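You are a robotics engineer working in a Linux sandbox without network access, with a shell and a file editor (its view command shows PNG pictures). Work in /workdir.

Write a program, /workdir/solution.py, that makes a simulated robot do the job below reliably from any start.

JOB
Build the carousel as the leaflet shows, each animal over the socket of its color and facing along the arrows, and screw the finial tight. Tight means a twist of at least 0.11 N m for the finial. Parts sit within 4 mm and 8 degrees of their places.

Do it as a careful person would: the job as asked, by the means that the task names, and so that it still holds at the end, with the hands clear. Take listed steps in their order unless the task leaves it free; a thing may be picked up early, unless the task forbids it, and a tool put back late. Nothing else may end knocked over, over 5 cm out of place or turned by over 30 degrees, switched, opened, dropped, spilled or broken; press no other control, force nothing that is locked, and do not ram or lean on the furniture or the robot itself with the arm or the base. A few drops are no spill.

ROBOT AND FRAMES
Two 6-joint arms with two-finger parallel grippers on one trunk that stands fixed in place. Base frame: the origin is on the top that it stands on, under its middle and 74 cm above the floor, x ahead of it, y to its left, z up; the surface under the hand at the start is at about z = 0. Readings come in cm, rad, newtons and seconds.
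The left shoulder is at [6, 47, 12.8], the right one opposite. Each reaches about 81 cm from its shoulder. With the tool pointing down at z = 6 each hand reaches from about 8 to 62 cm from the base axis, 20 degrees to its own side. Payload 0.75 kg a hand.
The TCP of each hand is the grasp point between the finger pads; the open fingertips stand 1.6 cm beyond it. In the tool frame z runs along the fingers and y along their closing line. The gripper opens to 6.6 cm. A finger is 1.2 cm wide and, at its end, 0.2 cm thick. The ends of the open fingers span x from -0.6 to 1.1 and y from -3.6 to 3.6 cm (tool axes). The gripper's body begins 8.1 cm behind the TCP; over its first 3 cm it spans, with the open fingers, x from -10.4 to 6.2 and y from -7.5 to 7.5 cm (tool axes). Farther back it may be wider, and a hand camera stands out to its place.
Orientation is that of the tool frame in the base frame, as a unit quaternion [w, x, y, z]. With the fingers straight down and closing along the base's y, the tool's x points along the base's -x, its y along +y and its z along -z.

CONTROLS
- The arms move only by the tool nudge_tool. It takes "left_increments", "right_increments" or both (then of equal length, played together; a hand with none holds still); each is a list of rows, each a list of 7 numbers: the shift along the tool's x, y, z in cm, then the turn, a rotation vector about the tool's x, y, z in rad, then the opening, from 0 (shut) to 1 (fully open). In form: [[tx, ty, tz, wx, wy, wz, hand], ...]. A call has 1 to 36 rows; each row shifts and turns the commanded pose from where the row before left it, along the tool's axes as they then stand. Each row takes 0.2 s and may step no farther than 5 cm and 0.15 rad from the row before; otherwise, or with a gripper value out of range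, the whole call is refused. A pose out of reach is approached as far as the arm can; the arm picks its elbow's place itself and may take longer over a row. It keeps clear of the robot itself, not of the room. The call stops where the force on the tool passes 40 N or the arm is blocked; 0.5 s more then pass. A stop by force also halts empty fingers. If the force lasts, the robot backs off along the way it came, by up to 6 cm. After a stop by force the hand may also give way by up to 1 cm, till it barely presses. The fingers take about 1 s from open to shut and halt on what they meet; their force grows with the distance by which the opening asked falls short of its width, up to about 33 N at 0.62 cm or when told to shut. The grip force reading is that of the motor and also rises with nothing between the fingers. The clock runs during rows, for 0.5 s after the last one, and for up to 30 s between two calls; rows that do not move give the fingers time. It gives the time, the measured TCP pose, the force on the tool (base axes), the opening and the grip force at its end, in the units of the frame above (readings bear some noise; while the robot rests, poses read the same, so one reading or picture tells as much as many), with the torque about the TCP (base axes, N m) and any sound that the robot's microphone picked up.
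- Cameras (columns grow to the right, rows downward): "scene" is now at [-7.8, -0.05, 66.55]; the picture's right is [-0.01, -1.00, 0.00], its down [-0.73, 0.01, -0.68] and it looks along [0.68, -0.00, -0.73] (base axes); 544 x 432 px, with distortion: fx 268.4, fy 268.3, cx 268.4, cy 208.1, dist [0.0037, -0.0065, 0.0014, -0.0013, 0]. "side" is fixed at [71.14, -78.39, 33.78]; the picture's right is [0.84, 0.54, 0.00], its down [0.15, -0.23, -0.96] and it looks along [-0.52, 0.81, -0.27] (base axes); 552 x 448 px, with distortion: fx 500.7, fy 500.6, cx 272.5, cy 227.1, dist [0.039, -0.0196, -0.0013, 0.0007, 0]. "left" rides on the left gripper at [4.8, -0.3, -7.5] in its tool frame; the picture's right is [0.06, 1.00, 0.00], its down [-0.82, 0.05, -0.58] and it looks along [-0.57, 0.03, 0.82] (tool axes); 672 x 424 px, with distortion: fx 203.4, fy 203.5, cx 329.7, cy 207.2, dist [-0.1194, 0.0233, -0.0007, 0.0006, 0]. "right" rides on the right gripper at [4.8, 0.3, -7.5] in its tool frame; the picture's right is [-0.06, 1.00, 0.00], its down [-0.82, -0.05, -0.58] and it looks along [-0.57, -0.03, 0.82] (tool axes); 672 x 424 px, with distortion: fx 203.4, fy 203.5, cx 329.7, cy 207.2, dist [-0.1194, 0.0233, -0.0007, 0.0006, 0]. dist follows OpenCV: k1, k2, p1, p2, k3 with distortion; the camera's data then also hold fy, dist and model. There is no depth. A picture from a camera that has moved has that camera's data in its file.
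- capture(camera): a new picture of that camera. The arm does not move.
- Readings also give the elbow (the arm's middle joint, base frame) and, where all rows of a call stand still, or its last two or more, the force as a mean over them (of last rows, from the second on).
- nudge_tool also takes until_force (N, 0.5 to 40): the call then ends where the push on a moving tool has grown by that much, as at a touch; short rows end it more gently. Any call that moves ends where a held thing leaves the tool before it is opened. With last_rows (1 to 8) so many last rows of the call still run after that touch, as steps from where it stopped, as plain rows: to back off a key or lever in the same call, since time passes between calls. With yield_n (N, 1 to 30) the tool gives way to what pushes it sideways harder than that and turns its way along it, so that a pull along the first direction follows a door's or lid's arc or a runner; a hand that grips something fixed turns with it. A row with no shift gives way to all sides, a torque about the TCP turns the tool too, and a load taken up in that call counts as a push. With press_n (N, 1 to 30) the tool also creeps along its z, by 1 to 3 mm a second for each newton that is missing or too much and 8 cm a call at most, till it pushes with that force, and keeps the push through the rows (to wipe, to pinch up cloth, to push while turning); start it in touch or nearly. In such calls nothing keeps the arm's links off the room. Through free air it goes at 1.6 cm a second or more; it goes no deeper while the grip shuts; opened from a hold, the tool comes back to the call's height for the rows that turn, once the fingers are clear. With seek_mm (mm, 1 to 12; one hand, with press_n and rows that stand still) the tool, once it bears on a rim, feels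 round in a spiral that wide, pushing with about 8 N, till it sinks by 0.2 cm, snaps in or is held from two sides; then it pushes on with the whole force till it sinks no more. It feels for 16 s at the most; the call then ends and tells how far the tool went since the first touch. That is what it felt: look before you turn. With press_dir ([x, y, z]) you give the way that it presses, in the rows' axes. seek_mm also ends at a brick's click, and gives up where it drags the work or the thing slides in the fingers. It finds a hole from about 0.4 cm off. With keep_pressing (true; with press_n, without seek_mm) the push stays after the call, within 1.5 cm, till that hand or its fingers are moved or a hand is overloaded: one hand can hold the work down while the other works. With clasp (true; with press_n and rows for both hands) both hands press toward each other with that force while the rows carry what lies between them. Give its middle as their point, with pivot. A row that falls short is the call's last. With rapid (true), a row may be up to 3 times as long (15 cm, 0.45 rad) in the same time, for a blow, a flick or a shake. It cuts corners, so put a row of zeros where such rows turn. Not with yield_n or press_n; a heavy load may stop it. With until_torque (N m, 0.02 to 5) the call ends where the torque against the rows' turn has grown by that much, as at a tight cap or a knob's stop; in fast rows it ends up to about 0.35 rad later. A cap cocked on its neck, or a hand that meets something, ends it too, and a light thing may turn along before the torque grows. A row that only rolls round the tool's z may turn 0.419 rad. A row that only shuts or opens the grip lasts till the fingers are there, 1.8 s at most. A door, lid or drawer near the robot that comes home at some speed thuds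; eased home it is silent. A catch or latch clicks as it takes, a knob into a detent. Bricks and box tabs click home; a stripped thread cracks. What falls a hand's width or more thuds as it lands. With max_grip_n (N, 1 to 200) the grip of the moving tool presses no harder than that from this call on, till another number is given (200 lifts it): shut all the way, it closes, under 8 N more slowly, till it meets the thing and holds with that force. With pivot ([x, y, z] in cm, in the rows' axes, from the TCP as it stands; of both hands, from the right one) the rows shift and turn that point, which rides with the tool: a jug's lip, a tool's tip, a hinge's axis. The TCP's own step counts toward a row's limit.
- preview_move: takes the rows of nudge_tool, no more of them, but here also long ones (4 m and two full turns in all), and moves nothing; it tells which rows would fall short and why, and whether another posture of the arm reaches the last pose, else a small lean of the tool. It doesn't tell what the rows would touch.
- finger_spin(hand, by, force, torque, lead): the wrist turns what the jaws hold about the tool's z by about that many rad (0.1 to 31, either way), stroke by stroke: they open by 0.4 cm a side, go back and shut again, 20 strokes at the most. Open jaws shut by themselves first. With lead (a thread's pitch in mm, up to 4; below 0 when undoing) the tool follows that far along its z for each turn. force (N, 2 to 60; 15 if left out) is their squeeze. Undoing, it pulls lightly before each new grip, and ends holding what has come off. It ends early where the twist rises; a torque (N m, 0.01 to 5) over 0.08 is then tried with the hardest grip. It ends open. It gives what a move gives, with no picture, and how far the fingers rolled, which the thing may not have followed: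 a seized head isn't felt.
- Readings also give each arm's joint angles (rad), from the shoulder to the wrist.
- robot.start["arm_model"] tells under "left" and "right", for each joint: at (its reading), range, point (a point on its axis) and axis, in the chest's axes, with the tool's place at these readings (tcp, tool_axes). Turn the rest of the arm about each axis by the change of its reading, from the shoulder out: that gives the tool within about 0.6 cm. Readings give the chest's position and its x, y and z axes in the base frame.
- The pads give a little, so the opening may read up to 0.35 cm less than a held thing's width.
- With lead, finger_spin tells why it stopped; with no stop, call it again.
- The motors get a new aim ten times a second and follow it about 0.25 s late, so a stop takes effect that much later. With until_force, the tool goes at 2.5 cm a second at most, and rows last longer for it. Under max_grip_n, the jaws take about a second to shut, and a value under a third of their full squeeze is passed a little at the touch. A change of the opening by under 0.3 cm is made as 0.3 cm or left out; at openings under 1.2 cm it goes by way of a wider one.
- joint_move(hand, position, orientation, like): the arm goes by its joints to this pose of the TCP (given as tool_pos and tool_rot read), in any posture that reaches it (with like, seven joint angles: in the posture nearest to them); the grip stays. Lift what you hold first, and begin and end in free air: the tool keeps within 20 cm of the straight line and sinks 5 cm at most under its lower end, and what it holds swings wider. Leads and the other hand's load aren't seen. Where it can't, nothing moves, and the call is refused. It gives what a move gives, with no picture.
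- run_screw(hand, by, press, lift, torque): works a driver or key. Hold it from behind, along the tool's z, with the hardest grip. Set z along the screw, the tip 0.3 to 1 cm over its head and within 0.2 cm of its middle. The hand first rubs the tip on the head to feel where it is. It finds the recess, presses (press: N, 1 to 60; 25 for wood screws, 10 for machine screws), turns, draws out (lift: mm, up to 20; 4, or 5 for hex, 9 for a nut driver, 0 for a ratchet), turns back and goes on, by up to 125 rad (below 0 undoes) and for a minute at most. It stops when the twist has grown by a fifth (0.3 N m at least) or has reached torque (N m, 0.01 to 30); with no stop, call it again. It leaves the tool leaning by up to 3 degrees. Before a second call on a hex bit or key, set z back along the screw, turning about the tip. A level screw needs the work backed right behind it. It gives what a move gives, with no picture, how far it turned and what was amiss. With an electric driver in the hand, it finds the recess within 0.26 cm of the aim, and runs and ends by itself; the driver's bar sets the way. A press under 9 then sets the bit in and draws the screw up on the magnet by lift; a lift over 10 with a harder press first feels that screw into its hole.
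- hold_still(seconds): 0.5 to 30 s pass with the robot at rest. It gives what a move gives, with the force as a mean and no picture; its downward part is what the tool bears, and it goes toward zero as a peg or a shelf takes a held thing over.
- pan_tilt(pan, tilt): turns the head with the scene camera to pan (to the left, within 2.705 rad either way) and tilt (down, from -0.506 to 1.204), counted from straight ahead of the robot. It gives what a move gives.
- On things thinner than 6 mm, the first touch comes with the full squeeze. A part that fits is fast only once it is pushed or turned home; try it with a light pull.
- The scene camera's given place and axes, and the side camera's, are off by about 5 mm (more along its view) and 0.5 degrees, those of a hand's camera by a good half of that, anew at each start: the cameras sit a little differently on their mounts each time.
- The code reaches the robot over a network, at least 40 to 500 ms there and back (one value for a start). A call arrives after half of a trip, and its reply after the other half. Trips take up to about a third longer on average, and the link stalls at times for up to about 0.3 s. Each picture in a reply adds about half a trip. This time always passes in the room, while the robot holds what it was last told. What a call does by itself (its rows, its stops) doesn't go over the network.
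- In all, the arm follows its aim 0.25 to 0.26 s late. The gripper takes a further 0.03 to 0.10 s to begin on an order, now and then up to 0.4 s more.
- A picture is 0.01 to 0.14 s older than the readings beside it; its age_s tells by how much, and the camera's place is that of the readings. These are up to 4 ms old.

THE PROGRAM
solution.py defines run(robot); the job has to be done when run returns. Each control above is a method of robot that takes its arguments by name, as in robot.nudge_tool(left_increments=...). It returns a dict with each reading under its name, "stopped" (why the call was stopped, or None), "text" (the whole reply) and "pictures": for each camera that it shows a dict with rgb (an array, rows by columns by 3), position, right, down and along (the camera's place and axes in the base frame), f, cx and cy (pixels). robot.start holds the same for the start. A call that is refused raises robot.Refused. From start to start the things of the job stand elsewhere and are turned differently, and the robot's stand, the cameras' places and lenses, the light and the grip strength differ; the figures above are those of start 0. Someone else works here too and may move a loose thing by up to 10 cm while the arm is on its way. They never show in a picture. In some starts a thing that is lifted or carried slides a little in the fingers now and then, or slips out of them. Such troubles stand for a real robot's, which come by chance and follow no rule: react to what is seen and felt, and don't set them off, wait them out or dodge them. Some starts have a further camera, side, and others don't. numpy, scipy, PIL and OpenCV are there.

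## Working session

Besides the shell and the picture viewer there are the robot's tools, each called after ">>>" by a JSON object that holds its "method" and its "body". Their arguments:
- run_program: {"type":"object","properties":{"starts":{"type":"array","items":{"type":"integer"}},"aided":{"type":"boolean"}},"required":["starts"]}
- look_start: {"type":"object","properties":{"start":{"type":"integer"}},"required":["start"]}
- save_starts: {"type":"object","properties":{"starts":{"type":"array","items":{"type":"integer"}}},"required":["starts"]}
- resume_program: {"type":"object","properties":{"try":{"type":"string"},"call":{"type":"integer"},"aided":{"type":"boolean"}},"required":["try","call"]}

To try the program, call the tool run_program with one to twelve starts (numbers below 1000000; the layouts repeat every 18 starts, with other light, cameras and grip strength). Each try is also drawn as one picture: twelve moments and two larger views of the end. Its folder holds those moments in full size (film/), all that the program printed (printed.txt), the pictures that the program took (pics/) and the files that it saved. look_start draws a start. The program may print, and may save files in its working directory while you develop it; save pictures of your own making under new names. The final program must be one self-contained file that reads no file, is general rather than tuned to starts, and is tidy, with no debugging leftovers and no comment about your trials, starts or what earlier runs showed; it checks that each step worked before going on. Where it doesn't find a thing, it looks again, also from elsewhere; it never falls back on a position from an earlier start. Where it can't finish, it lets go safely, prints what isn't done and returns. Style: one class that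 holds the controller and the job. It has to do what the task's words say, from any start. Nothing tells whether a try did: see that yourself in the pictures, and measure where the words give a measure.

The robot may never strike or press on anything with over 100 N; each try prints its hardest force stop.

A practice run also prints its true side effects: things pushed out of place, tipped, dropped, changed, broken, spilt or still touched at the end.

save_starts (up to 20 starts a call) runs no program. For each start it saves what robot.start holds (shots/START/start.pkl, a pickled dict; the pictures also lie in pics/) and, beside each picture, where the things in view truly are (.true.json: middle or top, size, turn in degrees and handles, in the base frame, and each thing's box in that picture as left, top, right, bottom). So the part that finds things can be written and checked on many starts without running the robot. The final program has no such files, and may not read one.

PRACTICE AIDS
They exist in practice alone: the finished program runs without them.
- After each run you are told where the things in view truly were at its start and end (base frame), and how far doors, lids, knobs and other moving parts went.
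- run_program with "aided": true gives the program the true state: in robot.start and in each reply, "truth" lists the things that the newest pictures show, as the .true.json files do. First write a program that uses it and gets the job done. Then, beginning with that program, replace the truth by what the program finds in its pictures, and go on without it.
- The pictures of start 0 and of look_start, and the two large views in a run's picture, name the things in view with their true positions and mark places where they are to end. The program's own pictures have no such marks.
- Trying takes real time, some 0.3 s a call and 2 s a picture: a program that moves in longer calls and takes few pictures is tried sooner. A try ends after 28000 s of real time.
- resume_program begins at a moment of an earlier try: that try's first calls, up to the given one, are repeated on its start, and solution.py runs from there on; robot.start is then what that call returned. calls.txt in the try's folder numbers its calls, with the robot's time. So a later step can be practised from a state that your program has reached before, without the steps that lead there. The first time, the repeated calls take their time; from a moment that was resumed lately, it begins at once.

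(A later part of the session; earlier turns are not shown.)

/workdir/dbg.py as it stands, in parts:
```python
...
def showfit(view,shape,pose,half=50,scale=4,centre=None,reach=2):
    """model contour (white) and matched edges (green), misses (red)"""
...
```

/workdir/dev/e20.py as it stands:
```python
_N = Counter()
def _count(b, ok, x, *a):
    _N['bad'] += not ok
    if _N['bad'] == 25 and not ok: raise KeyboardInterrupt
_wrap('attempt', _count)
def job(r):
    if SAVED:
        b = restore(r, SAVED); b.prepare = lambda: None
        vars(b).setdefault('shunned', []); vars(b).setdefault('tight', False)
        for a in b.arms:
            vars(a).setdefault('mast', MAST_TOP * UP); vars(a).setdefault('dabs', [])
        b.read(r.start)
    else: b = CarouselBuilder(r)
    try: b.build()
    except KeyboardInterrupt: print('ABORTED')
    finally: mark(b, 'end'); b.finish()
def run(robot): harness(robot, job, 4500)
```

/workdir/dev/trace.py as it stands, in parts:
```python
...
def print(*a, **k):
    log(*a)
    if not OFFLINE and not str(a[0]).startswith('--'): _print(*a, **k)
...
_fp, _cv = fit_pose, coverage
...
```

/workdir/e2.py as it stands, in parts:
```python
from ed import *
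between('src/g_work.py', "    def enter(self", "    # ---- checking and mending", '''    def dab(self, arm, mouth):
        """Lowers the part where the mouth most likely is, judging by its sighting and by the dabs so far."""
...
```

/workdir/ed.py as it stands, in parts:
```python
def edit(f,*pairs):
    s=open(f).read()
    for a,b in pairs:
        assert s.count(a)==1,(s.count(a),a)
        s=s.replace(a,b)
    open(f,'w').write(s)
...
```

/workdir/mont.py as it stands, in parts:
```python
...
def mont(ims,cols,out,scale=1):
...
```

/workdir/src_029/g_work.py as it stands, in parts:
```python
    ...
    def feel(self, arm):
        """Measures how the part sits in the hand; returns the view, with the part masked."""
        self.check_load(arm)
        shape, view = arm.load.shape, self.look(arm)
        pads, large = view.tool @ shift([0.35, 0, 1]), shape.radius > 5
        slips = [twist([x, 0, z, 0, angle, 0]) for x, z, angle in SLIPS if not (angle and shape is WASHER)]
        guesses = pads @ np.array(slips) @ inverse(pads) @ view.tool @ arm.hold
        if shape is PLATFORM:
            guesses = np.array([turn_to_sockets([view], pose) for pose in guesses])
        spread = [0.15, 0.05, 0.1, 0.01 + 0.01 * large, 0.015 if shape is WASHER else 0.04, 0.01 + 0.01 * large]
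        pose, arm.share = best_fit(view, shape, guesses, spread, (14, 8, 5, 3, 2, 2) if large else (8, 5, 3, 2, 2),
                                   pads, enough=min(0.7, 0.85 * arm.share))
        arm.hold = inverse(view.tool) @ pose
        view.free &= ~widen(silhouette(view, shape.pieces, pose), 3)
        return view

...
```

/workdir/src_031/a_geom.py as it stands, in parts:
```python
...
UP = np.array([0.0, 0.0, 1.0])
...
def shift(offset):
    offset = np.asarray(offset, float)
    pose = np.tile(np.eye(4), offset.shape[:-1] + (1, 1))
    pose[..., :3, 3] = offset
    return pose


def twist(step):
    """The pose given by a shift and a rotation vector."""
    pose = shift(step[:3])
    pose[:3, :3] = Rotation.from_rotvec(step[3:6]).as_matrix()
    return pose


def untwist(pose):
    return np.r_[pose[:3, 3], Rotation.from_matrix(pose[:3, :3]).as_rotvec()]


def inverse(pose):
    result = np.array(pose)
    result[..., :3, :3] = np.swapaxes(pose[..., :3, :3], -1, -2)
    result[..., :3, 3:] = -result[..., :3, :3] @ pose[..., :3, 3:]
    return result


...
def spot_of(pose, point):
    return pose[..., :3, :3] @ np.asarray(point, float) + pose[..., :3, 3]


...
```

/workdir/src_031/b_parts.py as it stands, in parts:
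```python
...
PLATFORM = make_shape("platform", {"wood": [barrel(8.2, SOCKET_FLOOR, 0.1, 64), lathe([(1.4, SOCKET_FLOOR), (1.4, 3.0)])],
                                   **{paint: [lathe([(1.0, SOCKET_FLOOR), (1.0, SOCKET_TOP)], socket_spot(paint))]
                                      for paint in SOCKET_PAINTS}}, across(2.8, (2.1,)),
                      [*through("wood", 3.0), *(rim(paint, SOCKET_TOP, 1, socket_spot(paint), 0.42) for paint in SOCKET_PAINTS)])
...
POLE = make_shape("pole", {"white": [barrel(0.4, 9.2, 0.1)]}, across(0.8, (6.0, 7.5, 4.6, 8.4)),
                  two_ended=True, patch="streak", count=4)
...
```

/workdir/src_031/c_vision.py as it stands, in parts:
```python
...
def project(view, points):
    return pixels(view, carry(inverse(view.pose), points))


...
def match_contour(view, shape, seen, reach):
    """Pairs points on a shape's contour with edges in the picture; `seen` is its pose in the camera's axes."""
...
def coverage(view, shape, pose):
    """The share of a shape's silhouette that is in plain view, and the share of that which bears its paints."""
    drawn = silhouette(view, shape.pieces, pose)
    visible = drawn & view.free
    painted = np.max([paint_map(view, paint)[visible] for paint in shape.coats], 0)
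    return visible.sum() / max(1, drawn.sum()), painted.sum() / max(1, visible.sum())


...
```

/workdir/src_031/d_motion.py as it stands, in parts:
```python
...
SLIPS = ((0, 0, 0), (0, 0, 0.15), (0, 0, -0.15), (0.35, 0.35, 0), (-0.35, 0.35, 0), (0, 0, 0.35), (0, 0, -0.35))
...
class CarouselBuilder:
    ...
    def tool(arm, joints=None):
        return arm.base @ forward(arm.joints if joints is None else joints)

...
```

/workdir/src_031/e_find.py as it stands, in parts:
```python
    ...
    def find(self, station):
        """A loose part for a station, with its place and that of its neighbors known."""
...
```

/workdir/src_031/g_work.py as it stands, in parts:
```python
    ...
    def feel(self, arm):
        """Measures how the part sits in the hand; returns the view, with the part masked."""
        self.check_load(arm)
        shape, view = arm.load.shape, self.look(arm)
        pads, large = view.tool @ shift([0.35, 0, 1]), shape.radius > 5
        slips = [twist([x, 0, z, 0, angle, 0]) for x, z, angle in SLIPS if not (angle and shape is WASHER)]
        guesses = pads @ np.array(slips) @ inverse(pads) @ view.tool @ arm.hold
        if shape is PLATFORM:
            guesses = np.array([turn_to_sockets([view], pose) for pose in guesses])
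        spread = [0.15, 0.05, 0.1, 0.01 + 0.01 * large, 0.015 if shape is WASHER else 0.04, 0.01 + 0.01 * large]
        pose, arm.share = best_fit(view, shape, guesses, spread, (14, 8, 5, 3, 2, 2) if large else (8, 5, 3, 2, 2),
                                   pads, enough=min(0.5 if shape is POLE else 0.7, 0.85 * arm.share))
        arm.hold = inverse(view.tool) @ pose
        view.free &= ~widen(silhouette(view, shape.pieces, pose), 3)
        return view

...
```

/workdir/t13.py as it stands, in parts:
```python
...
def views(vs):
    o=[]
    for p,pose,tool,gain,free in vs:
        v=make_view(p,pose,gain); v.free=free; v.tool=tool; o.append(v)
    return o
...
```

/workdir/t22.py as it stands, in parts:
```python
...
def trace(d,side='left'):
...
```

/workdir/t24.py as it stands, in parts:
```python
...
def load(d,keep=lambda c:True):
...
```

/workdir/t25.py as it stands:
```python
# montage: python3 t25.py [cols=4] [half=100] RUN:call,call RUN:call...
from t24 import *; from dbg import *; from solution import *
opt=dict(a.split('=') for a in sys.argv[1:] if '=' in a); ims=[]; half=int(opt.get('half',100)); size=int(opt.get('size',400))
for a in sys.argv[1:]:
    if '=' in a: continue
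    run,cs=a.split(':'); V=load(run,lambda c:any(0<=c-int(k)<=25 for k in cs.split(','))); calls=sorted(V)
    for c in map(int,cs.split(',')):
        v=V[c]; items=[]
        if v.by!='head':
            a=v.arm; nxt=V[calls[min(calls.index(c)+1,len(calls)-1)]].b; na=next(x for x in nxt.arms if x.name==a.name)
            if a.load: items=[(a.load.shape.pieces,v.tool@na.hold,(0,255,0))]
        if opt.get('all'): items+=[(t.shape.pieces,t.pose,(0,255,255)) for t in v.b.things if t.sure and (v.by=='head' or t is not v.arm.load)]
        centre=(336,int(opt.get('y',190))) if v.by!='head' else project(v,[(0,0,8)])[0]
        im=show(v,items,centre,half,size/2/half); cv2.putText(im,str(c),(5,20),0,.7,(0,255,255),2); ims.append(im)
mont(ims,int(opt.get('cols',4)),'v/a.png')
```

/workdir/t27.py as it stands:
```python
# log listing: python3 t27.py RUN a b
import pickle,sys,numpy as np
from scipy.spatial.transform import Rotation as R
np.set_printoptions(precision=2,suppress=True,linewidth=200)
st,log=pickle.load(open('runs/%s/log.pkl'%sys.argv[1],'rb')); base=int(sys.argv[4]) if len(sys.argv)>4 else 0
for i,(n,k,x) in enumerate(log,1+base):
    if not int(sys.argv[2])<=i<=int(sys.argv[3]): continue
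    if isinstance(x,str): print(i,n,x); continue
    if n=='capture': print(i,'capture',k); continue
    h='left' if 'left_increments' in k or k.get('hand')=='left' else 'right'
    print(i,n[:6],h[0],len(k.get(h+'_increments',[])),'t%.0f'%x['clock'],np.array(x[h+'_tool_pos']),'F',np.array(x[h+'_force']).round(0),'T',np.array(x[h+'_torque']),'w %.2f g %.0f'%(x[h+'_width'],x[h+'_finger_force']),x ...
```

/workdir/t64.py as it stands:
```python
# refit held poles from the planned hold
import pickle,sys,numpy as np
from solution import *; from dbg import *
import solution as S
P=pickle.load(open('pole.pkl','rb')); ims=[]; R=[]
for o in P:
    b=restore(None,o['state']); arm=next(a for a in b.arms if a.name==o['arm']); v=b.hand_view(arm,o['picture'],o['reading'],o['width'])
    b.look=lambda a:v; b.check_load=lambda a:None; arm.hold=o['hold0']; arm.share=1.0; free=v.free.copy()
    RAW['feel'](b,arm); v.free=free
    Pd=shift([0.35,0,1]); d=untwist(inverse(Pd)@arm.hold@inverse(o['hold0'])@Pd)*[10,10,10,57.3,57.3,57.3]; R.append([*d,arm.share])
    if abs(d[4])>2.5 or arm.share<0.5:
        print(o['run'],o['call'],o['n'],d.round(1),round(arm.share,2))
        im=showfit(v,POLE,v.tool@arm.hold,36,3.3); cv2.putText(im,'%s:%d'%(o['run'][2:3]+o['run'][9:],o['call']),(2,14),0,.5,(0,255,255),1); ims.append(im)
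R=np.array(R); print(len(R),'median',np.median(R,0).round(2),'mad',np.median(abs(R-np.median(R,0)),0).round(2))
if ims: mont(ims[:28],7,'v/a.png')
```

```bash
cd /workdir && python3 t27.py 032_start36 320 337; grep -B14 "pole does not show" runs/032_start36/trace.txt | cut -c1-150| head -8; UPTO=345 python3 t25.py cols=3 half=130 size=440 032_start36:320,322,332,336,339,341; python3 t27.py 032_start48 595 616; python3 t27.py 032_start38 0 6
```

```text
320 capture {'camera': 'left'}
321 nudge_ l 5 t487 [33.23 11.61 13.23] F [ 4. -8. -2.] T [0.25 0.03 0.1 ] w 0.67 g 32   
322 capture {'camera': 'left'}
323 nudge_ l 2 t488 [33.15 11.51 12.38] F [ 1. -1.  3.] T [0.23 0.01 0.1 ] w 0.67 g 32   
324 nudge_ l 2 t489 [33.03 11.71 12.84] F [ 4. -6. -3.] T [-0.27 -0.04 -0.07] w 0.67 g 33   
325 nudge_ l 2 t490 [33.15 11.49 12.61] F [ 0. -0.  3.] T [ 0.22 -0.03  0.1 ] w 0.67 g 32   
326 nudge_ l 4 t491 [33.1  11.78 12.45] F [-1.  3. -1.] T [-0.19 -0.08 -0.13] w 0.67 g 32   
327 nudge_ l 5 t493 [33.24 11.67 12.33] F [-3.  4. -1.] T [-0.19 -0.07 -0.16] w 0.67 g 32   
328 nudge_ l 5 t494 [33.2  11.52 12.33] F [-0.  1. -0.] T [-0.19 -0.11 -0.13] w 0.67 g 33   
329 nudge_ l 4 t496 [33.17 11.56 12.31] F [ 0.  2. -0.] T [-0.23 -0.01 -0.07] w 0.67 g 32   
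330 nudge_ l 4 t497 [33.13 11.57 11.38] F [-2.  1.  1.] T [-0.06 -0.08 -0.08] w 0.67 g 32   
331 nudge_ l 2 t498 [33.11 11.57 10.91] F [-1.  1.  3.] T [ 0.12 -0.04  0.03] w 0.67 g 32   
332 capture {'camera': 'left'}
333 nudge_ l 2 t499 [33.25 11.46 10.94] F [  5. -10.  -1.] T [0.15 0.11 0.16] w 0.67 g 32   
334 nudge_ l 2 t501 [33.22 11.45 10.92] F [-1. -0. -0.] T [ 0.09 -0.06 -0.01] w 2.07 g 0   
335 nudge_ l 4 t502 [33.14 11.38 15.04] F [ 1.  0. -5.] T [-0.19 -0.12 -0.16] w 2.07 g 0   
336 capture {'camera': 'left'}
337 nudge_ l 11 t505 [29.48 13.13 18.85] F [ 4. -7. -1.] T [-0.17 -0.16 -0.11] w 6.61 g 0   
  feel 320 [0.0 0.1 0.6 0.0 0.5 0.0] sh 0.75 w 0.67
  platform [-178.1 -1.8 -1.6] 
  mouth [0.4 0.1 0.0] sh 0.90
  feel 322 [0.2 0.0 0.5 -0.0 0.8 -0.0] sh 0.71 w 0.67
  feel 332 [-0.2 -0.1 0.6 -0.0 -0.5 -0.0] sh 0.78 w 0.67
  enter True [-1.1 0.7 -6.8] [-1.7 1.2 -11.8]
  release 333 [-0.20 5.41 4.88] F [5 -10 -1]
  platform [178.0 -1.6 -2.2] 
595 capture {'camera': 'scene'}
596 nudge_ l 24 t970 [27.53 47.3  25.76] F [ 4. -0.  3.] T [ 0.09 -0.27 -0.01] w 2.91 g 0   
597 nudge_ r 19 t974 [ 19.93 -18.89   7.93] F [0. 1. 3.] T [-0.12 -0.02 -0.13] w 4.17 g 0   
598 capture {'camera': 'right'}
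599 nudge_ r 2 t976 [ 19.71 -18.82   5.52] F [-2.  0.  8.] T [-0.31 -0.15 -0.18] w 2.86 g 0   
600 nudge_ r 1 t976 [ 19.56 -18.94   5.33] F [-4. -1. 12.] T [-0.07  0.    0.04] w 2.88 g 0   
601 nudge_ r 2 t978 [ 19.48 -18.79   5.33] F [-1. -3.  2.] T [0.04 0.03 0.07] w 2.86 g 0 stopped in row 2 (right hand): the force on the tool passed its limit at 50 N (the readings are from after the stop); the commanded pose is now the measured one  
602 joint_ r 0 t978 [ 19.53 -18.91   5.31] F [-2.  2. -4.] T [0.1  0.04 0.17] w 2.86 g 0   
603 nudge_ r 3 t980 [ 19.48 -18.99   8.28] F [-0. -1. -5.] T [0.18 0.06 0.15] w 2.86 g 0   
604 capture {'camera': 'scene'}
605 nudge_ r 3 t983 [ 20.65 -19.44   8.22] F [ 1.  7. -1.] T [-0.12 -0.06 -0.05] w 4.17 g 0   
606 capture {'camera': 'right'}
607 nudge_ r 2 t984 [ 20.25 -19.3    6.29] F [-2. -3.  4.] T [-0.11  0.08  0.02] w 2.88 g 1 stopped in row 2 (right hand): the force on the tool passed its limit at 51 N (the readings are from after the stop); the commanded pose is now the measured one  
608 joint_ r 0 t985 [ 20.25 -19.29   6.3 ] F [-2. -0.  4.] T [-0.23 -0.1  -0.06] w 2.88 g 0   
609 nudge_ r 3 t986 [ 20.26 -19.35   8.73] F [ 1.  0. -5.] T [0.19 0.   0.11] w 2.86 g 0   
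610 capture {'camera': 'scene'}
611 nudge_ r 23 t994 [ 20.95 -19.91   8.  ] F [-0. -1.  1.] T [ 0.14 -0.02  0.11] w 4.17 g 0   
612 capture {'camera': 'right'}
613 nudge_ r 2 t995 [ 20.94 -19.56   6.67] F [-2. -4.  4.] T [-0.06  0.09  0.  ] w 2.88 g 0 stopped in row 2 (right hand): the force on the tool passed its limit at 50 N (the readings are from after the stop); the commanded pose is now the measured one  
614 joint_ r 0 t996 [ 20.95 -19.59   6.69] F [ 0.  1. -4.] T [0.04 0.   0.03] w 2.86 g 0   
615 nudge_ r 3 t997 [ 20.96 -19.58   9.71] F [ 0.  0. -6.] T [ 0.17 -0.03  0.1 ] w 2.86 g 0   
616 capture {'camera': 'scene'}
1 joint_ l 0 t1 [34.1   8.97 22.8 ] F [ 3. -3.  3.] T [0.24 0.1  0.01] w 6.60 g 0   
2 nudge_ l 4 t2 [31.09  8.79 31.49] F [-5. 10. -8.] T [-0.14 -0.12  0.  ] w 6.60 g 0   
3 nudge_ l 23 t3 [35.77 12.14 31.38] F [ 2. -1.  1.] T [ 0.05  0.06 -0.02] w 6.60 g 0   clock: 3.2
left_tool_pos: [35.77, 12.14, 31.38]
left_tool_rot: [-0.011, -0.061, 0.998, 0.008]
left_force: [2.2, -1.1, 1.2]
left_torque: [0.05, 0.06, -
4 joint_ r 0 t4 [ 26.8  -10.62  27.88] F [-1. -2. -0.] T [-0.05  0.    0.  ] w 6.60 g 0   
5 nudge_ r 2 t5 [ 26.93 -10.55  29.88] F [-6. -9. -8.] T [ 0.24 -0.03  0.01] w 6.60 g 0   
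6 joint_ l 0 t6 [35.78 12.14 31.37] F [ 1. -1. -0.] T [-0.07  0.03 -0.04] w 6.60 g 0   Traceback (most recent call last):
  File "/workdir/t25.py", line 8, in <module>
    v=V[c]; items=[]
      ~^^^
KeyError: 339
```

```bash
cd /workdir && python3 t25.py cols=3 half=130 size=440 032_start36:320,322,332,336,338,340; python3 - <<'E'
import pickle
for s in (38,47,45):
    st,log=pickle.load(open('runs/032_start%d/log.pkl'%s,'rb')); print(st['right_tool_pos'],log[2][2]['text'][-520:],'\n')
E
```

```text
[26.78, -10.67, 27.89] der); short by 2.0 cm and 0.035 rad)
right_tool_pos: [26.78, -10.66, 27.89]
right_tool_rot: [-0.003, -0.002, 1.0, -0.006]
right_force: [0.8, 1.0, 1.6]
right_torque: [-0.09, -0.05, -0.03]
right_width: 6.6
right_finger_force: 0.0
right_joint angles: [1.051, 0.246, 0.0, 1.075, 0.002, 1.834, 1.047]
right_elbow: [12.5, -35.7, 40.49]
left joints allow a turn about the tool's z of: [4.014, -1.92]
chest position: [0.0, 0.0, 12.8]
chest axes: [[1.0, 0.0, 0.0], [0.0, 1.0, 0.0], [0.0, 0.0, 1.0]]
head pan, tilt: [0.096, 0.925] 

[27.51, -22.2, 33.0] ; short by 2.0 cm and 0.035 rad)
right_tool_pos: [27.49, -22.22, 33.01]
right_tool_rot: [-0.005, -0.002, 1.0, -0.006]
right_force: [-1.1, -1.2, -2.0]
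right_torque: [0.11, -0.09, 0.02]
right_width: 6.6
right_finger_force: 0.0
right_joint angles: [0.857, -0.037, 0.0, 1.269, 0.0, 1.927, 0.852]
right_elbow: [9.21, -43.31, 43.0]
left joints allow a turn about the tool's z of: [4.014, -1.92]
chest position: [0.01, -0.01, 12.81]
chest axes: [[1.0, 0.0, 0.0], [0.0, 1.0, 0.0], [0.0, 0.0, 1.0]]
head pan, tilt: [0.002, 0.972] 

[37.85, -29.31, 23.03] er); short by 1.0 cm and 0.017 rad)
right_tool_pos: [37.87, -29.31, 23.03]
right_tool_rot: [-0.005, -0.001, 1.0, -0.004]
right_force: [0.7, 0.3, 0.6]
right_torque: [-0.01, 0.06, 0.01]
right_width: 6.6
right_finger_force: 0.0
right_joint angles: [0.508, 0.024, 0.0, 1.534, 0.0, 1.595, 0.504]
right_elbow: [11.9, -43.68, 42.61]
left joints allow a turn about the tool's z of: [4.189, -1.745]
chest position: [0.01, 0.01, 12.8]
chest axes: [[1.0, 0.0, 0.0], [0.0, 1.0, 0.0], [0.0, 0.0, 1.0]]
head pan, tilt: [-0.044, 1.058] 
```

View /workdir/v/a.png

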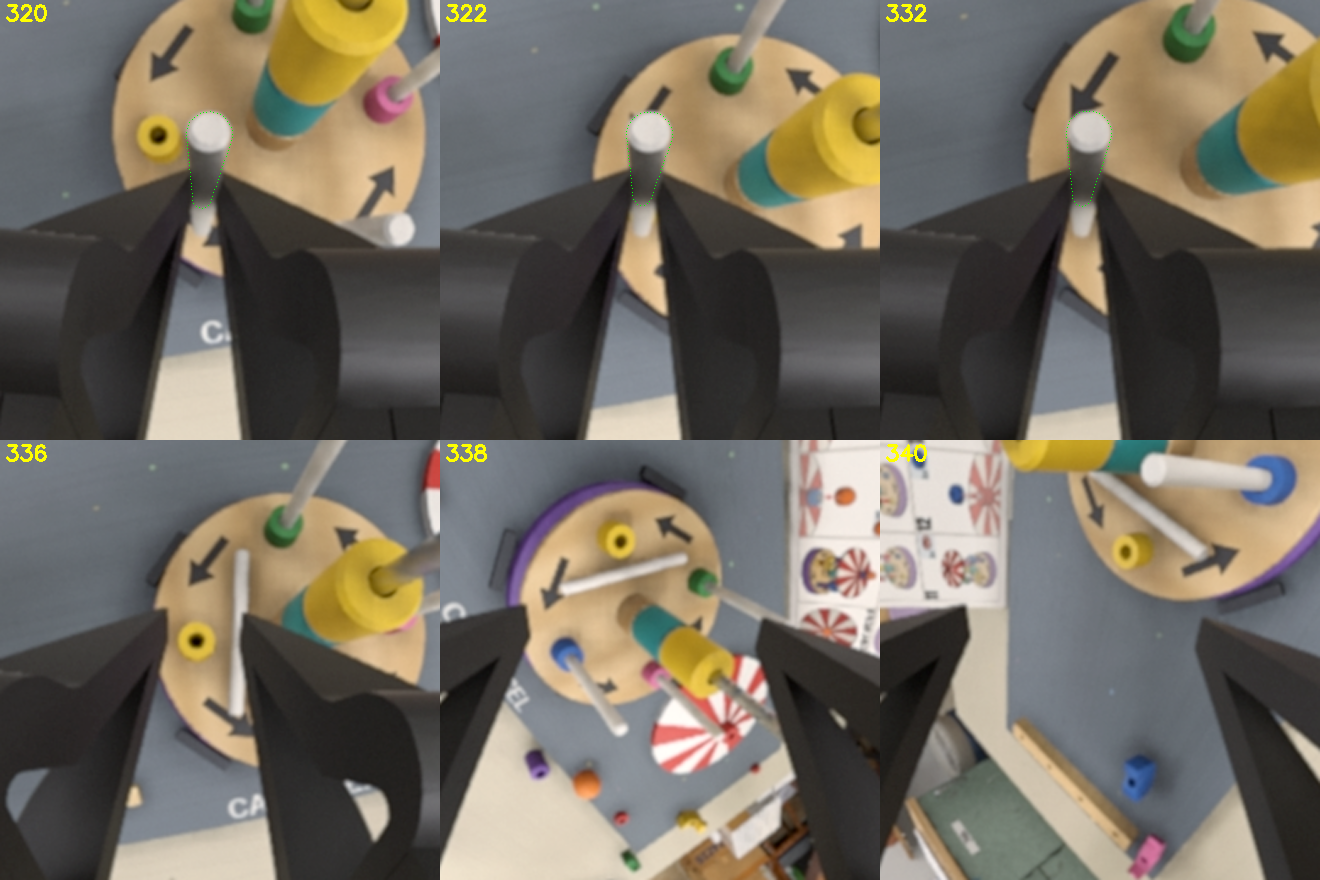

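```bash
cd /workdir && grep -B20 "pole does not show" runs/032_start36/trace.txt | cut -c1-150| head -8; python3 t27.py 032_start36 308 320; python3 t25.py cols=4 half=60 size=330 032_start36:312,318,320,322,293,295,297,268 2>&1 | tail -1;  python3 - <<'E'
import pickle
print([(o['call'],o['by']) for o in pickle.load(open('runs/032_start36/views.pkl','rb')) if o['call']>250])
E
```

```text
  verify pole [0.4 -0.7 -0.1 0.1 0.1 0.4] sh 0.69 cov [0.59 0.87]
-- pole yellow call 305 t 461.6
 sweep 306
 plan left cost 0.9 w 0.8 tilt 45 at [12.5 36.5 1.2] lean 0 
  feel 317 [1.1 0.4 0.6 0.2 10.1 0.2] sh 0.68 w 0.67
-- pole yellow call 317 t 475.2
  feel 320 [0.0 0.1 0.6 0.0 0.5 0.0] sh 0.75 w 0.67
  platform [-178.1 -1.8 -1.6] 
308 capture {'camera': 'left'}
309 nudge_ l 2 t467 [47.07 42.01 10.52] F [2. 1. 3.] T [-0.06  0.12 -0.18] w 2.07 g 0   
310 nudge_ l 3 t468 [47.35 42.06  8.23] F [2. 1. 3.] T [-0.11  0.13 -0.23] w 2.07 g 0   
311 nudge_ l 2 t469 [47.31 42.15  8.48] F [ 8.  2. -2.] T [ 0.08  0.02 -0.07] w 2.07 g 0   
312 nudge_ l 2 t470 [47.01 42.17  8.11] F [ 2. -1.  2.] T [ 0.14 -0.03  0.04] w 2.07 g 0   
313 nudge_ l 2 t471 [47.41 41.97  8.59] F [-1.  1. -4.] T [-0.08  0.09 -0.16] w 2.07 g 0   
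314 nudge_ l 3 t472 [46.96 42.15  8.14] F [ 1. -1.  4.] T [ 0.08 -0.08  0.1 ] w 2.07 g 0   
315 nudge_ l 2 t474 [46.93 42.38  8.04] F [2. 0. 2.] T [-0.01 -0.09 -0.1 ] w 0.67 g 32   
316 nudge_ l 5 t475 [46.74 42.27 13.26] F [-0. -0. -5.] T [ 0.06 -0.14  0.2 ] w 0.67 g 32   
317 capture {'camera': 'left'}
318 nudge_ l 36 t483 [33.09 14.28 13.42] F [-3.  6. -1.] T [0.   0.12 0.12] w 0.67 g 32   
319 nudge_ l 6 t485 [29.84  9.99 12.77] F [ 0. -1.  3.] T [0.18 0.1  0.17] w 0.67 g 32   
320 capture {'camera': 'left'}
KeyError: 312
[(255, 'feel'), (257, 'feel'), (261, 'feel'), (277, 'feel'), (281, 'insert'), (282, 'head'), (284, 'grasp'), (289, 'feel'), (291, 'feel'), (293, 'feel'), (301, 'feel'), (305, 'insert'), (306, 'head'), (308, 'grasp'), (317, 'feel'), (320, 'feel'), (322, 'feel'), (332, 'feel'), (336, 'insert'), (338, 'views_of'), (340, 'views_of'), (342, 'views_of'), (344, 'views_of')]
```

```bash
cd /workdir && cat > t73.py <<'E'
from t24 import *; from dbg import *; from solution import *; import solution as S
C=(317,320,322); V=load('032_start36',lambda c:c in C); ims=[]; h0=V[317].arm.hold
for c in C:
    v=V[c]; pads=v.tool@shift([0.35,0,1]); G=pads@np.array([twist([x,0,z,0,a,0]) for x,z,a in SLIPS])@inverse(pads)@v.tool@h0
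    for k,g in enumerate(G):
        pose,share=S._fp([v],POLE,g,[0.15,0.05,0.1,0.01,0.04,0.01],(8,5,3,2,2),pads)
        sc=share*min(1,1.15*coverage(v,POLE,pose)[1]); tried=match_contour(v,POLE,inverse(v.pose)@pose,2)[3]
        Pd=shift([0.35,0,1]); d=untwist(inverse(Pd)@inverse(v.tool)@pose@inverse(h0)@Pd)*[10,10,10,57.3,57.3,57.3]
        print(c,k,d.round(1),round(share,2),round(sc,2),tried)
        if k<2: ims.append(showfit(v,POLE,pose,32,6,centre=project(v,[spot_of(G[0],POLE.middle)])[0]))
mont(ims,3,'v/a.png')
E
python3 t73.py
```

```text
317 0 [ 2.7  0.1  0.2 -0.1 -3.  -0. ] 0.29 0.29 55
317 1 [ 1.1  0.4  0.6  0.2 10.1  0.2] 0.68 0.68 28
317 2 [ 1.   0.2  0.1 -0.  -8.9  0. ] 0.22 0.22 61
317 3 [ 3.2  0.3  3.5 -0.1 -1.8 -0. ] 0.28 0.28 54
317 4 [-3.9  0.7  3.2 -0.   1.1  0.1] 0.57 0.57 36
317 5 [ 0.   0.2 -0.   0.1 20.1  0.1] 0.43 0.43 12
317 6 [ -1.    0.3  -0.1   0.2 -19.2   0.3] 0.18 0.17 68
320 0 [-0.1  0.8 -0.   0.  -0.3  0.1] 0.33 0.26 40
320 1 [ 0.9  0.5  0.8  0.2 10.1  0.2] 0.71 0.71 28
320 2 [-0.1  0.7 -0.   0.1 -8.6  0.2] 0.19 0.11 51
320 3 [ 1.9  1.   3.2 -0.1 -2.7  0.1] 0.25 0.16 47
320 4 [-4.1  0.8  3.5  0.   1.   0.1] 0.72 0.72 31
320 5 [ 0.  -0.1  0.  -0.1 20.  -0. ] 0.35 0.29 11
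320 6 [  0.7   0.8   0.2   0.2 -17.7   0.3] 0.14 0.07 61
322 0 [-0.3  0.7 -0.1 -0.1 -0.1  0. ] 0.48 0.4 42
322 1 [0.  0.5 0.7 0.3 8.5 0.3] 0.63 0.63 30
322 2 [ 0.1  0.8  0.1  0.2 -8.4  0.4] 0.21 0.13 55
322 3 [ 1.8  0.9  3.2 -0.2 -3.7  0.1] 0.29 0.19 50
322 4 [-4.2  0.8  3.5  0.   1.   0.1] 0.73 0.73 35
322 5 [-0.  0.  0.  0. 20.  0.] 0.34 0.24 11
322 6 [  0.3   0.4   0.1   0.1 -20.2   0.3] 0.13 0.07 70
```

View /workdir/v/a.png

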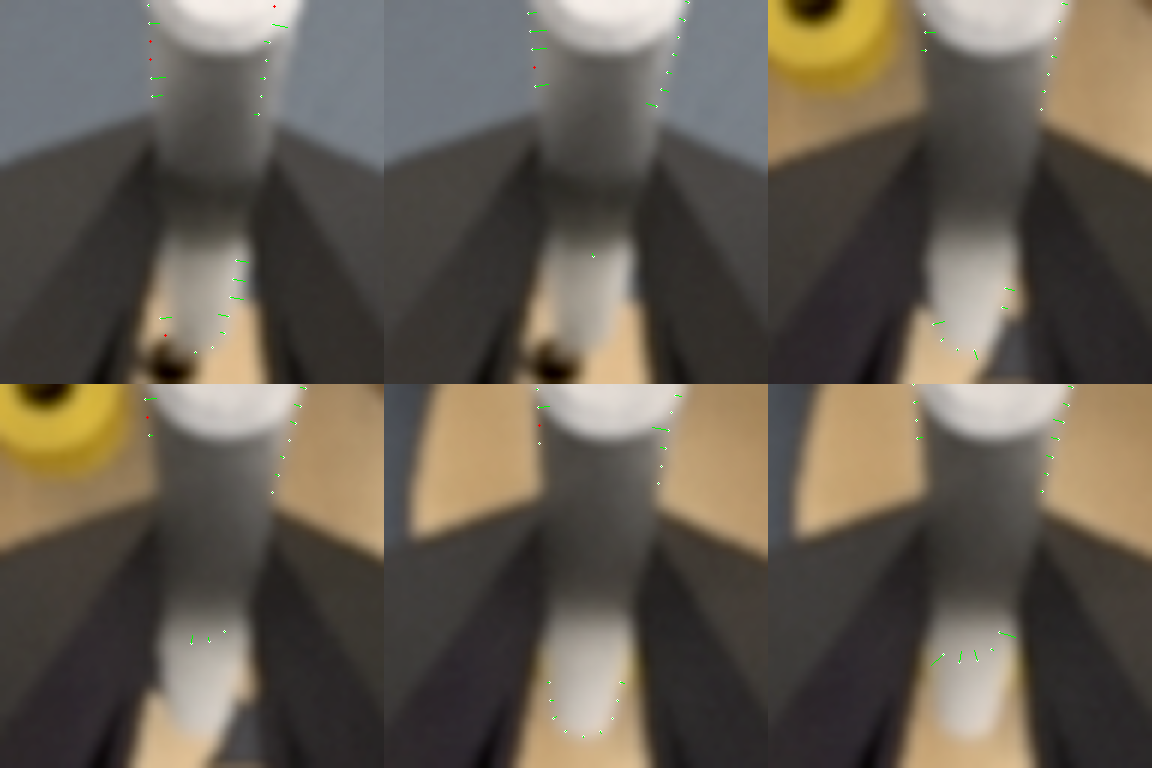

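```bash
cd /workdir && cat > t74.py <<'E'
import re,glob,numpy as np
from collections import Counter
N=Counter()
for f in sorted(glob.glob('runs/0[2-9][4-9]_*/trace.txt')+glob.glob('runs/0[3-9][0-9]_*/trace.txt')):
    f0=f.split('/')[1]
    if f0[:3] in('025','026','027','030'): continue
    part=None; n=0; out=[]
    for l in open(f):
        m=re.match(r'-- (.*?) (None|blue|pink|green|yellow) call',l)
        if m: part=m[1]
        if l.startswith(' plan'): n=0
        if 'enter' in l: n=10
        m=re.match(r'  feel (\d+) \[(.*?)\] sh (\S+)',l)
        if m:
            n+=1; d=np.array(m[2].split(),float)
            if n<=2:
                N[part,n]+=1
                if (abs(d[4])>4.5 or abs(d[[0,2]]).max()>(3.5 if n==1 else 2.5)): out.append('%s#%d@%s[%.0f %.0f %.0f°]'%(part.replace(' ','')[:7],n,m[1],d[0],d[2],d[4]))
    if out: print(f0,*out)
print(N['pole',1])
E
python3 t74.py
```

```text
024_start1 crownri#1@745[-2 -0 8°] finial#1@797[1 -2 -21°]
024_start11 finial#1@755[0 -1 10°]
024_start13 whale#2@625[3 -2 -2°] finial#2@782[-1 -4 10°]
024_start14 platfor#2@101[-2 6 4°] yellowd#2@184[4 3 1°] pole#2@228[-2 4 -1°] shortbe#1@419[-1 -1 9°]
024_start2 platfor#2@101[-0 4 3°] tealdru#2@137[0 1 6°] rabbit#2@548[-0 4 1°]
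024_start7 finial#1@1007[-1 -0 -20°] finial#2@1009[3 1 1°]
024_start8 washer#2@56[-3 5 -0°] finial#1@820[-0 0 -21°]
028_start12 snail#1@554[1 -0 5°]
028_start4 tealdru#2@131[-3 -1 0°] duck#2@645[-0 3 1°]
028_start7 platfor#2@93[-3 3 -0°]
029_start20 pole#1@193[-2 4 -1°]
029_start21 snail#2@685[-4 6 -1°]
029_start24 pole#1@218[2 0 8°] pole#1@293[1 0 7°]
029_start25 rabbit#2@614[-3 6 -4°]
029_start29 crownri#1@802[-5 -2 1°]
029_start32 platfor#2@106[-4 6 1°]
029_start33 pole#1@240[-4 4 1°]
032_start36 pole#1@317[1 1 10°] snail#2@709[-2 3 0°]
032_start45 platfor#2@106[-3 6 2°] rabbit#2@560[-1 3 -2°]
032_start51 snail#2@699[-1 5 -5°]
032_start53 washer#2@59[-2 3 -0°] finial#1@984[1 -1 -9°]
192
```

```bash
cd /workdir && python3 - <<'E'
from ed import *
edit('src/g_work.py',('''        if shape is PLATFORM:
            guesses = np.array([turn_to''','''        if shape is POLE:  # a turned guess would take a finger's shadow for its end
            guesses = guesses[0] @ shift(np.outer((0, -0.4, 0.4, -0.8), UP))
        if shape is PLATFORM:
            guesses = np.array([turn_to'''),('min(0.5 if shape is POLE else 0.7, 0.85','min(0.7, 0.85'))
E
python3 build.py dev/e20.py; sed -i 's/if abs(d\[4\])>2.5 or arm.share<0.5:/if abs(d[4])>2.5 or arm.share<0.55 or abs(d[2])>1.5:/' t64.py; python3 t64.py; grep -n "duck" runs/032_start48/trace.txt | head; grep -A12 "duck yellow call 615" runs/032_start48/trace.txt | cut -c1-150; UPTO=630 python3 t25.py all=1 cols=4 half=110 size=330 032_start48:598,606,612 
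```

```text
023_start3 215 1 [-7.   0.3  5.5 -0.1  0.6 -0.1] 0.67
023_start9 239 3 [-1.6  0.7  3.   0.1 -1.   0.1] 0.75
024_start1 225 1 [ 1.6  0.3 -2.9  0.3  2.9  0.3] 0.76
024_start1 297 2 [ 0.9  0.3 -3.4 -0.1  0.9 -0. ] 0.81
024_start11 319 3 [ 1.1  0.4 -3.  -0.1  0.8 -0.1] 0.79
024_start15 236 2 [-1.1  0.5 -0.4  0.  -2.7 -0. ] 0.79
024_start2 238 1 [-8.3  0.3  5.1 -0.   0.6 -0. ] 0.63
024_start2 332 3 [ 2.2  0.5 -3.   0.2  1.1  0.1] 0.76
024_start5 289 3 [-2.   0.9  2.9  0.2 -0.   0.1] 0.79
024_start7 324 1 [ 1.2  0.1 -2.8  0.1  1.4  0.1] 0.77
024_start8 238 2 [-3.7  1.1  5.6  0.5 -0.7  0.5] 0.81
028_start3 313 1 [-0.8  0.3  0.1  0.  -0.1  0. ] 0.53
029_start24 221 2 [-0.3  0.7 -0.1 -0.2  0.3 -0.2] 0.53
372 median [-0.12  0.52 -0.25  0.12  0.3   0.13  0.81] mad [0.26 0.12 0.14 0.15 0.34 0.15 0.05]
175: examine 534 duck -> duck [-12.8 -24.8 0.9] lean 27
204:-- duck yellow call 594 t 961.9
209:-- duck yellow call 603 t 979.6
214:-- duck yellow call 609 t 986.5
219:-- duck yellow call 615 t 997.4
225: examine 639 duck -> duck [-17.7 -21.2 0.0] lean 0
226:-- duck yellow call 639 t 1036.3
230:-- duck yellow call 651 t 1048.7
239:  verify duck [1.1 1.1 1.5 -0.1 0.4 -1.4] sh 0.73 cov [0.50 0.83]
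276:  verify duck [0.8 1.2 0.5 0.1 0.2 -1.7] sh 0.72 cov [0.62 0.85]
-- duck yellow call 615 t 997.4
 sweep 616
 plan right cost 7.6 w 1.6 tilt 45 at [-12.8 -24.8 0.9] lean 27 rest [-20.5 -21.5 0.0]
  feel 629 [-2.0 -0.3 -0.7 -0.2 1.5 -0.0] sh 0.21 w 1.51
  feel 631 [-0.0 0.1 -0.0 -0.0 0.0 0.1] sh 0.29 w 1.51
  release 633 [-20.46 -21.51 0.46] F [-2 -4 19]
 examine 639 duck -> duck [-17.7 -21.2 0.0] lean 0
-- duck yellow call 639 t 1036.3
 sweep 640
 plan right cost 1.6 w 1.6 tilt 38 at [-17.7 -21.2 0.0] lean 0 
  feel 651 [1.6 0.4 0.4 0.1 0.3 0.5] sh 0.81 w 1.51
-- duck yellow call 651 t 1048.7
  feel 653 [0.1 0.0 -0.2 0.0 -0.3 0.0] sh 0.70 w 1.51
```

View /workdir/v/a.png

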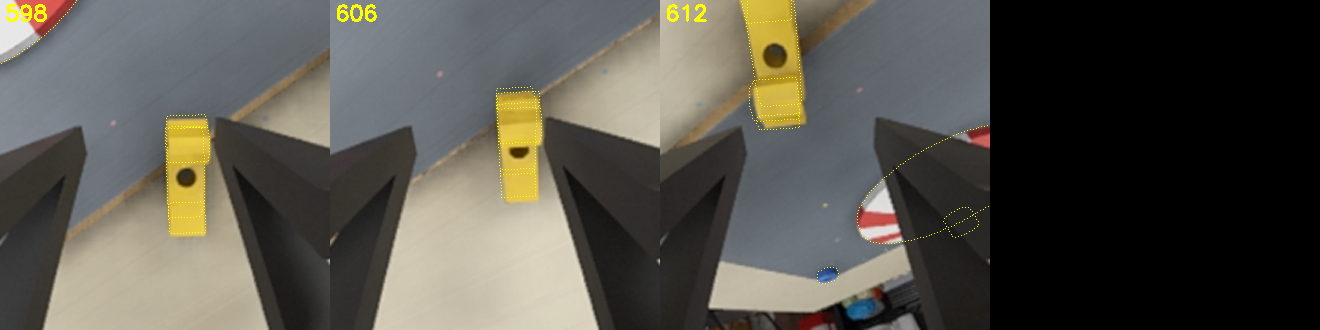

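```bash
cd /workdir && python3 - <<'E'
import pickle,re
for s in (38,47,45):
    st,log=pickle.load(open('runs/032_start%d/log.pkl'%s,'rb')); t=log[2][2]['text']; i=t.find('short by'); print(st['left_tool_pos'],log[1][2]['left_tool_pos'],log[2][2]['stopped'],t[max(0,i-260):i+40].split('\n')[-2:], log[2][2]['left_joint angles'],'\n')
E
python3 t27.py 032_start45 862 876; grep -h -A2 "enter" runs/0{28,29,31,32}_*/trace.txt | grep -B1 "release.* 2[01]\.[0-9]*\]" | grep -v "^--" | paste - - | cut -c1-200
```

```text
[34.02, 9.05, 22.82] [31.09, 8.79, 31.49] None ['left hand out of reach, approached as far as the arm can: row 2 (row 2: joint 5 at its end (1 is at the shoulder); short by 2.0 cm and 0.035 rad)', 'right_too'] [0.86, 0.581, 0.0, 0.396, 0.01, 2.19, 0.988] 

[34.23, 8.45, 22.8] [32.2, 6.89, 31.32] None ['left hand out of reach, approached as far as the arm can: row 5 (row 5: joint 5 at its end (1 is at the shoulder); short by 2.0 cm and 0.035 rad)', 'right_too'] [0.616, 0.661, 0.0, 0.241, -0.005, 2.173, 0.99] 

[28.72, 2.21, 22.76] [25.46, 2.76, 30.25] None ['left hand out of reach, approached as far as the arm can: row 8 (row 8: joint 5 at its end (1 is at the shoulder); short by 1.0 cm and 0.017 rad)', 'right_too'] [0.515, 0.66, 0.0, 0.26, -0.002, 2.159, 1.155] 

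862 capture {'camera': 'right'}
863 nudge_ r 3 t1616 [28.87 -1.35 23.21] F [ -4. -10.  -5.] T [ 0.12 -0.04  0.  ] w 2.79 g 23   
864 capture {'camera': 'right'}
865 nudge_ r 1 t1618 [29.15 -1.19 22.74] F [ 5. 12.  4.] T [-0.15  0.06  0.01] w 2.79 g 23   
866 nudge_ r 2 t1619 [29.09 -1.49 22.73] F [3. 7. 1.] T [ 0.25 -0.04  0.04] w 2.79 g 23   
867 nudge_ r 5 t1621 [29.08 -1.44 22.74] F [3. 8. 2.] T [ 0.14 -0.18  0.03] w 2.78 g 23   
868 nudge_ r 4 t1623 [28.98 -1.57 22.78] F [-2. -4. -4.] T [ 0.16 -0.15 -0.01] w 2.78 g 23   
869 nudge_ r 4 t1624 [29.01 -1.44 22.84] F [2. 4. 0.] T [ 0.13 -0.03  0.04] w 2.78 g 22   
870 nudge_ r 9 t1627 [29.   -1.27 22.18] F [-4. -8.  6.] T [ 0.09 -0.02 -0.03] w 2.76 g 23   
871 nudge_ r 11 t1630 [28.98 -0.88 22.23] F [ -4. -10.  -4.] T [0.18 0.02 0.06] w 2.76 g 24   
872 nudge_ r 7 t1632 [28.95 -0.95 22.5 ] F [ 3.  5. -1.] T [ 0.13 -0.04  0.08] w 2.76 g 23   
873 nudge_ r 2 t1634 [28.92 -0.95 22.58] F [3. 7. 1.] T [-0.14  0.06 -0.05] w 4.16 g 0   
874 nudge_ r 3 t1635 [29.08 -0.97 26.37] F [ -5. -13.  -6.] T [ 0.18 -0.04  0.09] w 4.16 g 0   
875 capture {'camera': 'right'}
876 nudge_ r 5 t1638 [23.38  0.92 26.8 ] F [-2.  0.  3.] T [-0.07  0.15 -0.05] w 6.56 g 0   
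  enter True [-1.4 0.4 2.0] [-1.3 1.1 2.3]	  release 826 [-0.20 0.34 20.52] F [12 -14 -3]
  enter True [-1.2 -0.9 1.2] [-2.6 -1.2 1.4]	  release 981 [-0.12 -0.20 20.36] F [6 21 -3]
  enter True [-1.3 -1.6 2.7] [-3.0 -2.8 3.1]	  release 938 [-0.28 -0.22 20.58] F [3 9 -8]
  enter True [-0.9 1.1 1.4] [-0.6 2.1 1.2]	  release 697 [-0.04 0.22 20.41] F [10 -13 -4]
  enter True [-0.8 -1.1 2.8] [-1.7 -1.9 2.3]	  release 862 [-0.02 -0.32 20.56] F [4 11 -6]
  enter True [1.1 3.0 1.8] [1.1 6.5 10.7] [-1.0 2.2 2.2] [-1.5 2.6 1.7]	  release 837 [-0.20 0.46 20.46] F [6 -8 -8]
  enter True [-1.1 0.9 3.0] [-2.0 0.8 3.0]	  release 843 [-0.23 -0.30 20.53] F [6 24 -3]
  enter True [-1.2 0.9 2.5] [-4.5 -1.4 2.8]	  release 948 [-0.31 -0.36 20.56] F [3 12 -7]
  enter True [0.2 -2.0 2.9] [-1.6 -3.3 3.0]	  release 829 [-0.18 -0.49 20.57] F [6 16 -4]
  enter True [-0.4 0.3 2.7] [0.0 1.2 2.3]	  release 924 [-0.08 0.37 20.48] F [5 -5 -8]
  enter True [-0.6 0.6 1.8] [-1.1 1.8 2.2]	  release 930 [0.02 0.33 20.46] F [6 -7 -7]
  enter True [-1.1 1.4 2.6] [-1.2 2.2 2.7]	  release 919 [-0.08 0.16 20.59] F [14 -16 -0]
  enter True [-1.0 -0.1 2.6] [-3.1 1.5 2.7]	  release 895 [-0.35 -0.07 20.52] F [3 11 -5]
  enter True [-1.4 1.4 1.6] [-2.0 1.6 1.3]	  release 865 [-0.28 -0.14 20.45] F [7 19 -1]
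  enter True [-1.4 0.1 3.0] [-2.9 -0.4 3.4]	  release 907 [-0.22 -0.30 20.63] F [4 9 -7]
  enter True [0.0 -0.7 2.8] [-1.9 -0.4 2.6]	  release 975 [-0.04 -0.27 20.53] F [8 15 -4]
  enter True [-0.7 0.3 2.3] [-2.8 4.3 3.4]	  release 910 [-0.20 0.72 20.60] F [10 -11 -4]
  enter True [-0.6 0.3 3.6] [-4.3 0.7 2.6]	  release 899 [-0.20 -0.05 20.49] F [6 23 -2]
  enter True [-0.0 -0.7 2.5] [-0.6 -1.4 2.1]	  release 784 [-0.25 0.01 20.44] F [5 20 -4]
  enter True [-0.9 0.1 3.2] [-2.4 0.2 3.2]	  release 789 [-0.28 -0.33 20.63] F [4 10 -9]
  enter True [-1.2 1.7 2.1] [-1.7 3.6 1.9]	  release 927 [-0.21 0.35 20.40] F [13 -14 -4]
  enter True [-1.6 1.2 1.5] [-3.4 2.9 1.4]	  release 859 [-0.16 0.50 20.42] F [13 -17 -1]
  enter True [-0.7 0.1 1.0] [-0.9 1.5 0.9]	  release 862 [-0.07 0.41 20.36] F [12 -14 -3]
  enter True [1.0 -0.6 2.7] [-0.8 0.2 2.4]	  release 857 [0.05 -0.02 20.54] F [2 11 -6]
  enter True [-0.3 0.8 2.0] [-0.8 2.2 2.5]	  release 863 [-0.25 0.19 20.51] F [2 -2 -11]
  enter True [0.9 1.0 3.1] [-1.6 0.1 4.2]	  release 862 [-0.24 -0.46 20.69] F [7 17 -4]
  enter True [0.8 -1.7 1.5] [-0.2 -1.9 1.0]	  release 1057 [-0.10 -0.04 20.45] F [6 17 -5]
  enter True [-1.2 0.1 1.7] [-0.2 -0.1 4.4]	  release 872 [-0.11 -0.40 20.80] F [3 5 -1]
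  enter True [-0.1 -1.6 3.2] [2.2 -2.5 9.7] [-0.6 0.3 2.7] [0.3 0.7 1.2]	  release 924 [-0.02 -0.34 20.47] F [6 15 -5]
  enter True [-1.5 -0.3 3.4] [-2.9 -0.0 4.4]	  release 842 [-0.23 -0.27 20.83] F [8 20 -3]
  enter True [-0.8 0.6 1.6] [-1.0 1.7 1.6]	  release 939 [-0.03 0.23 20.45] F [3 -4 -11]
  enter True [2.2 1.5 3.1] [0.1 0.5 2.3]	  release 1012 [0.07 0.04 20.53] F [5 18 -3]
  enter True [-0.9 0.2 2.1] [-1.4 0.4 10.2] [0.7 -2.0 1.1] [-0.2 -3.7 1.1]	  release 1006 [-0.07 -0.14 20.43] F [2 6 -10]
```

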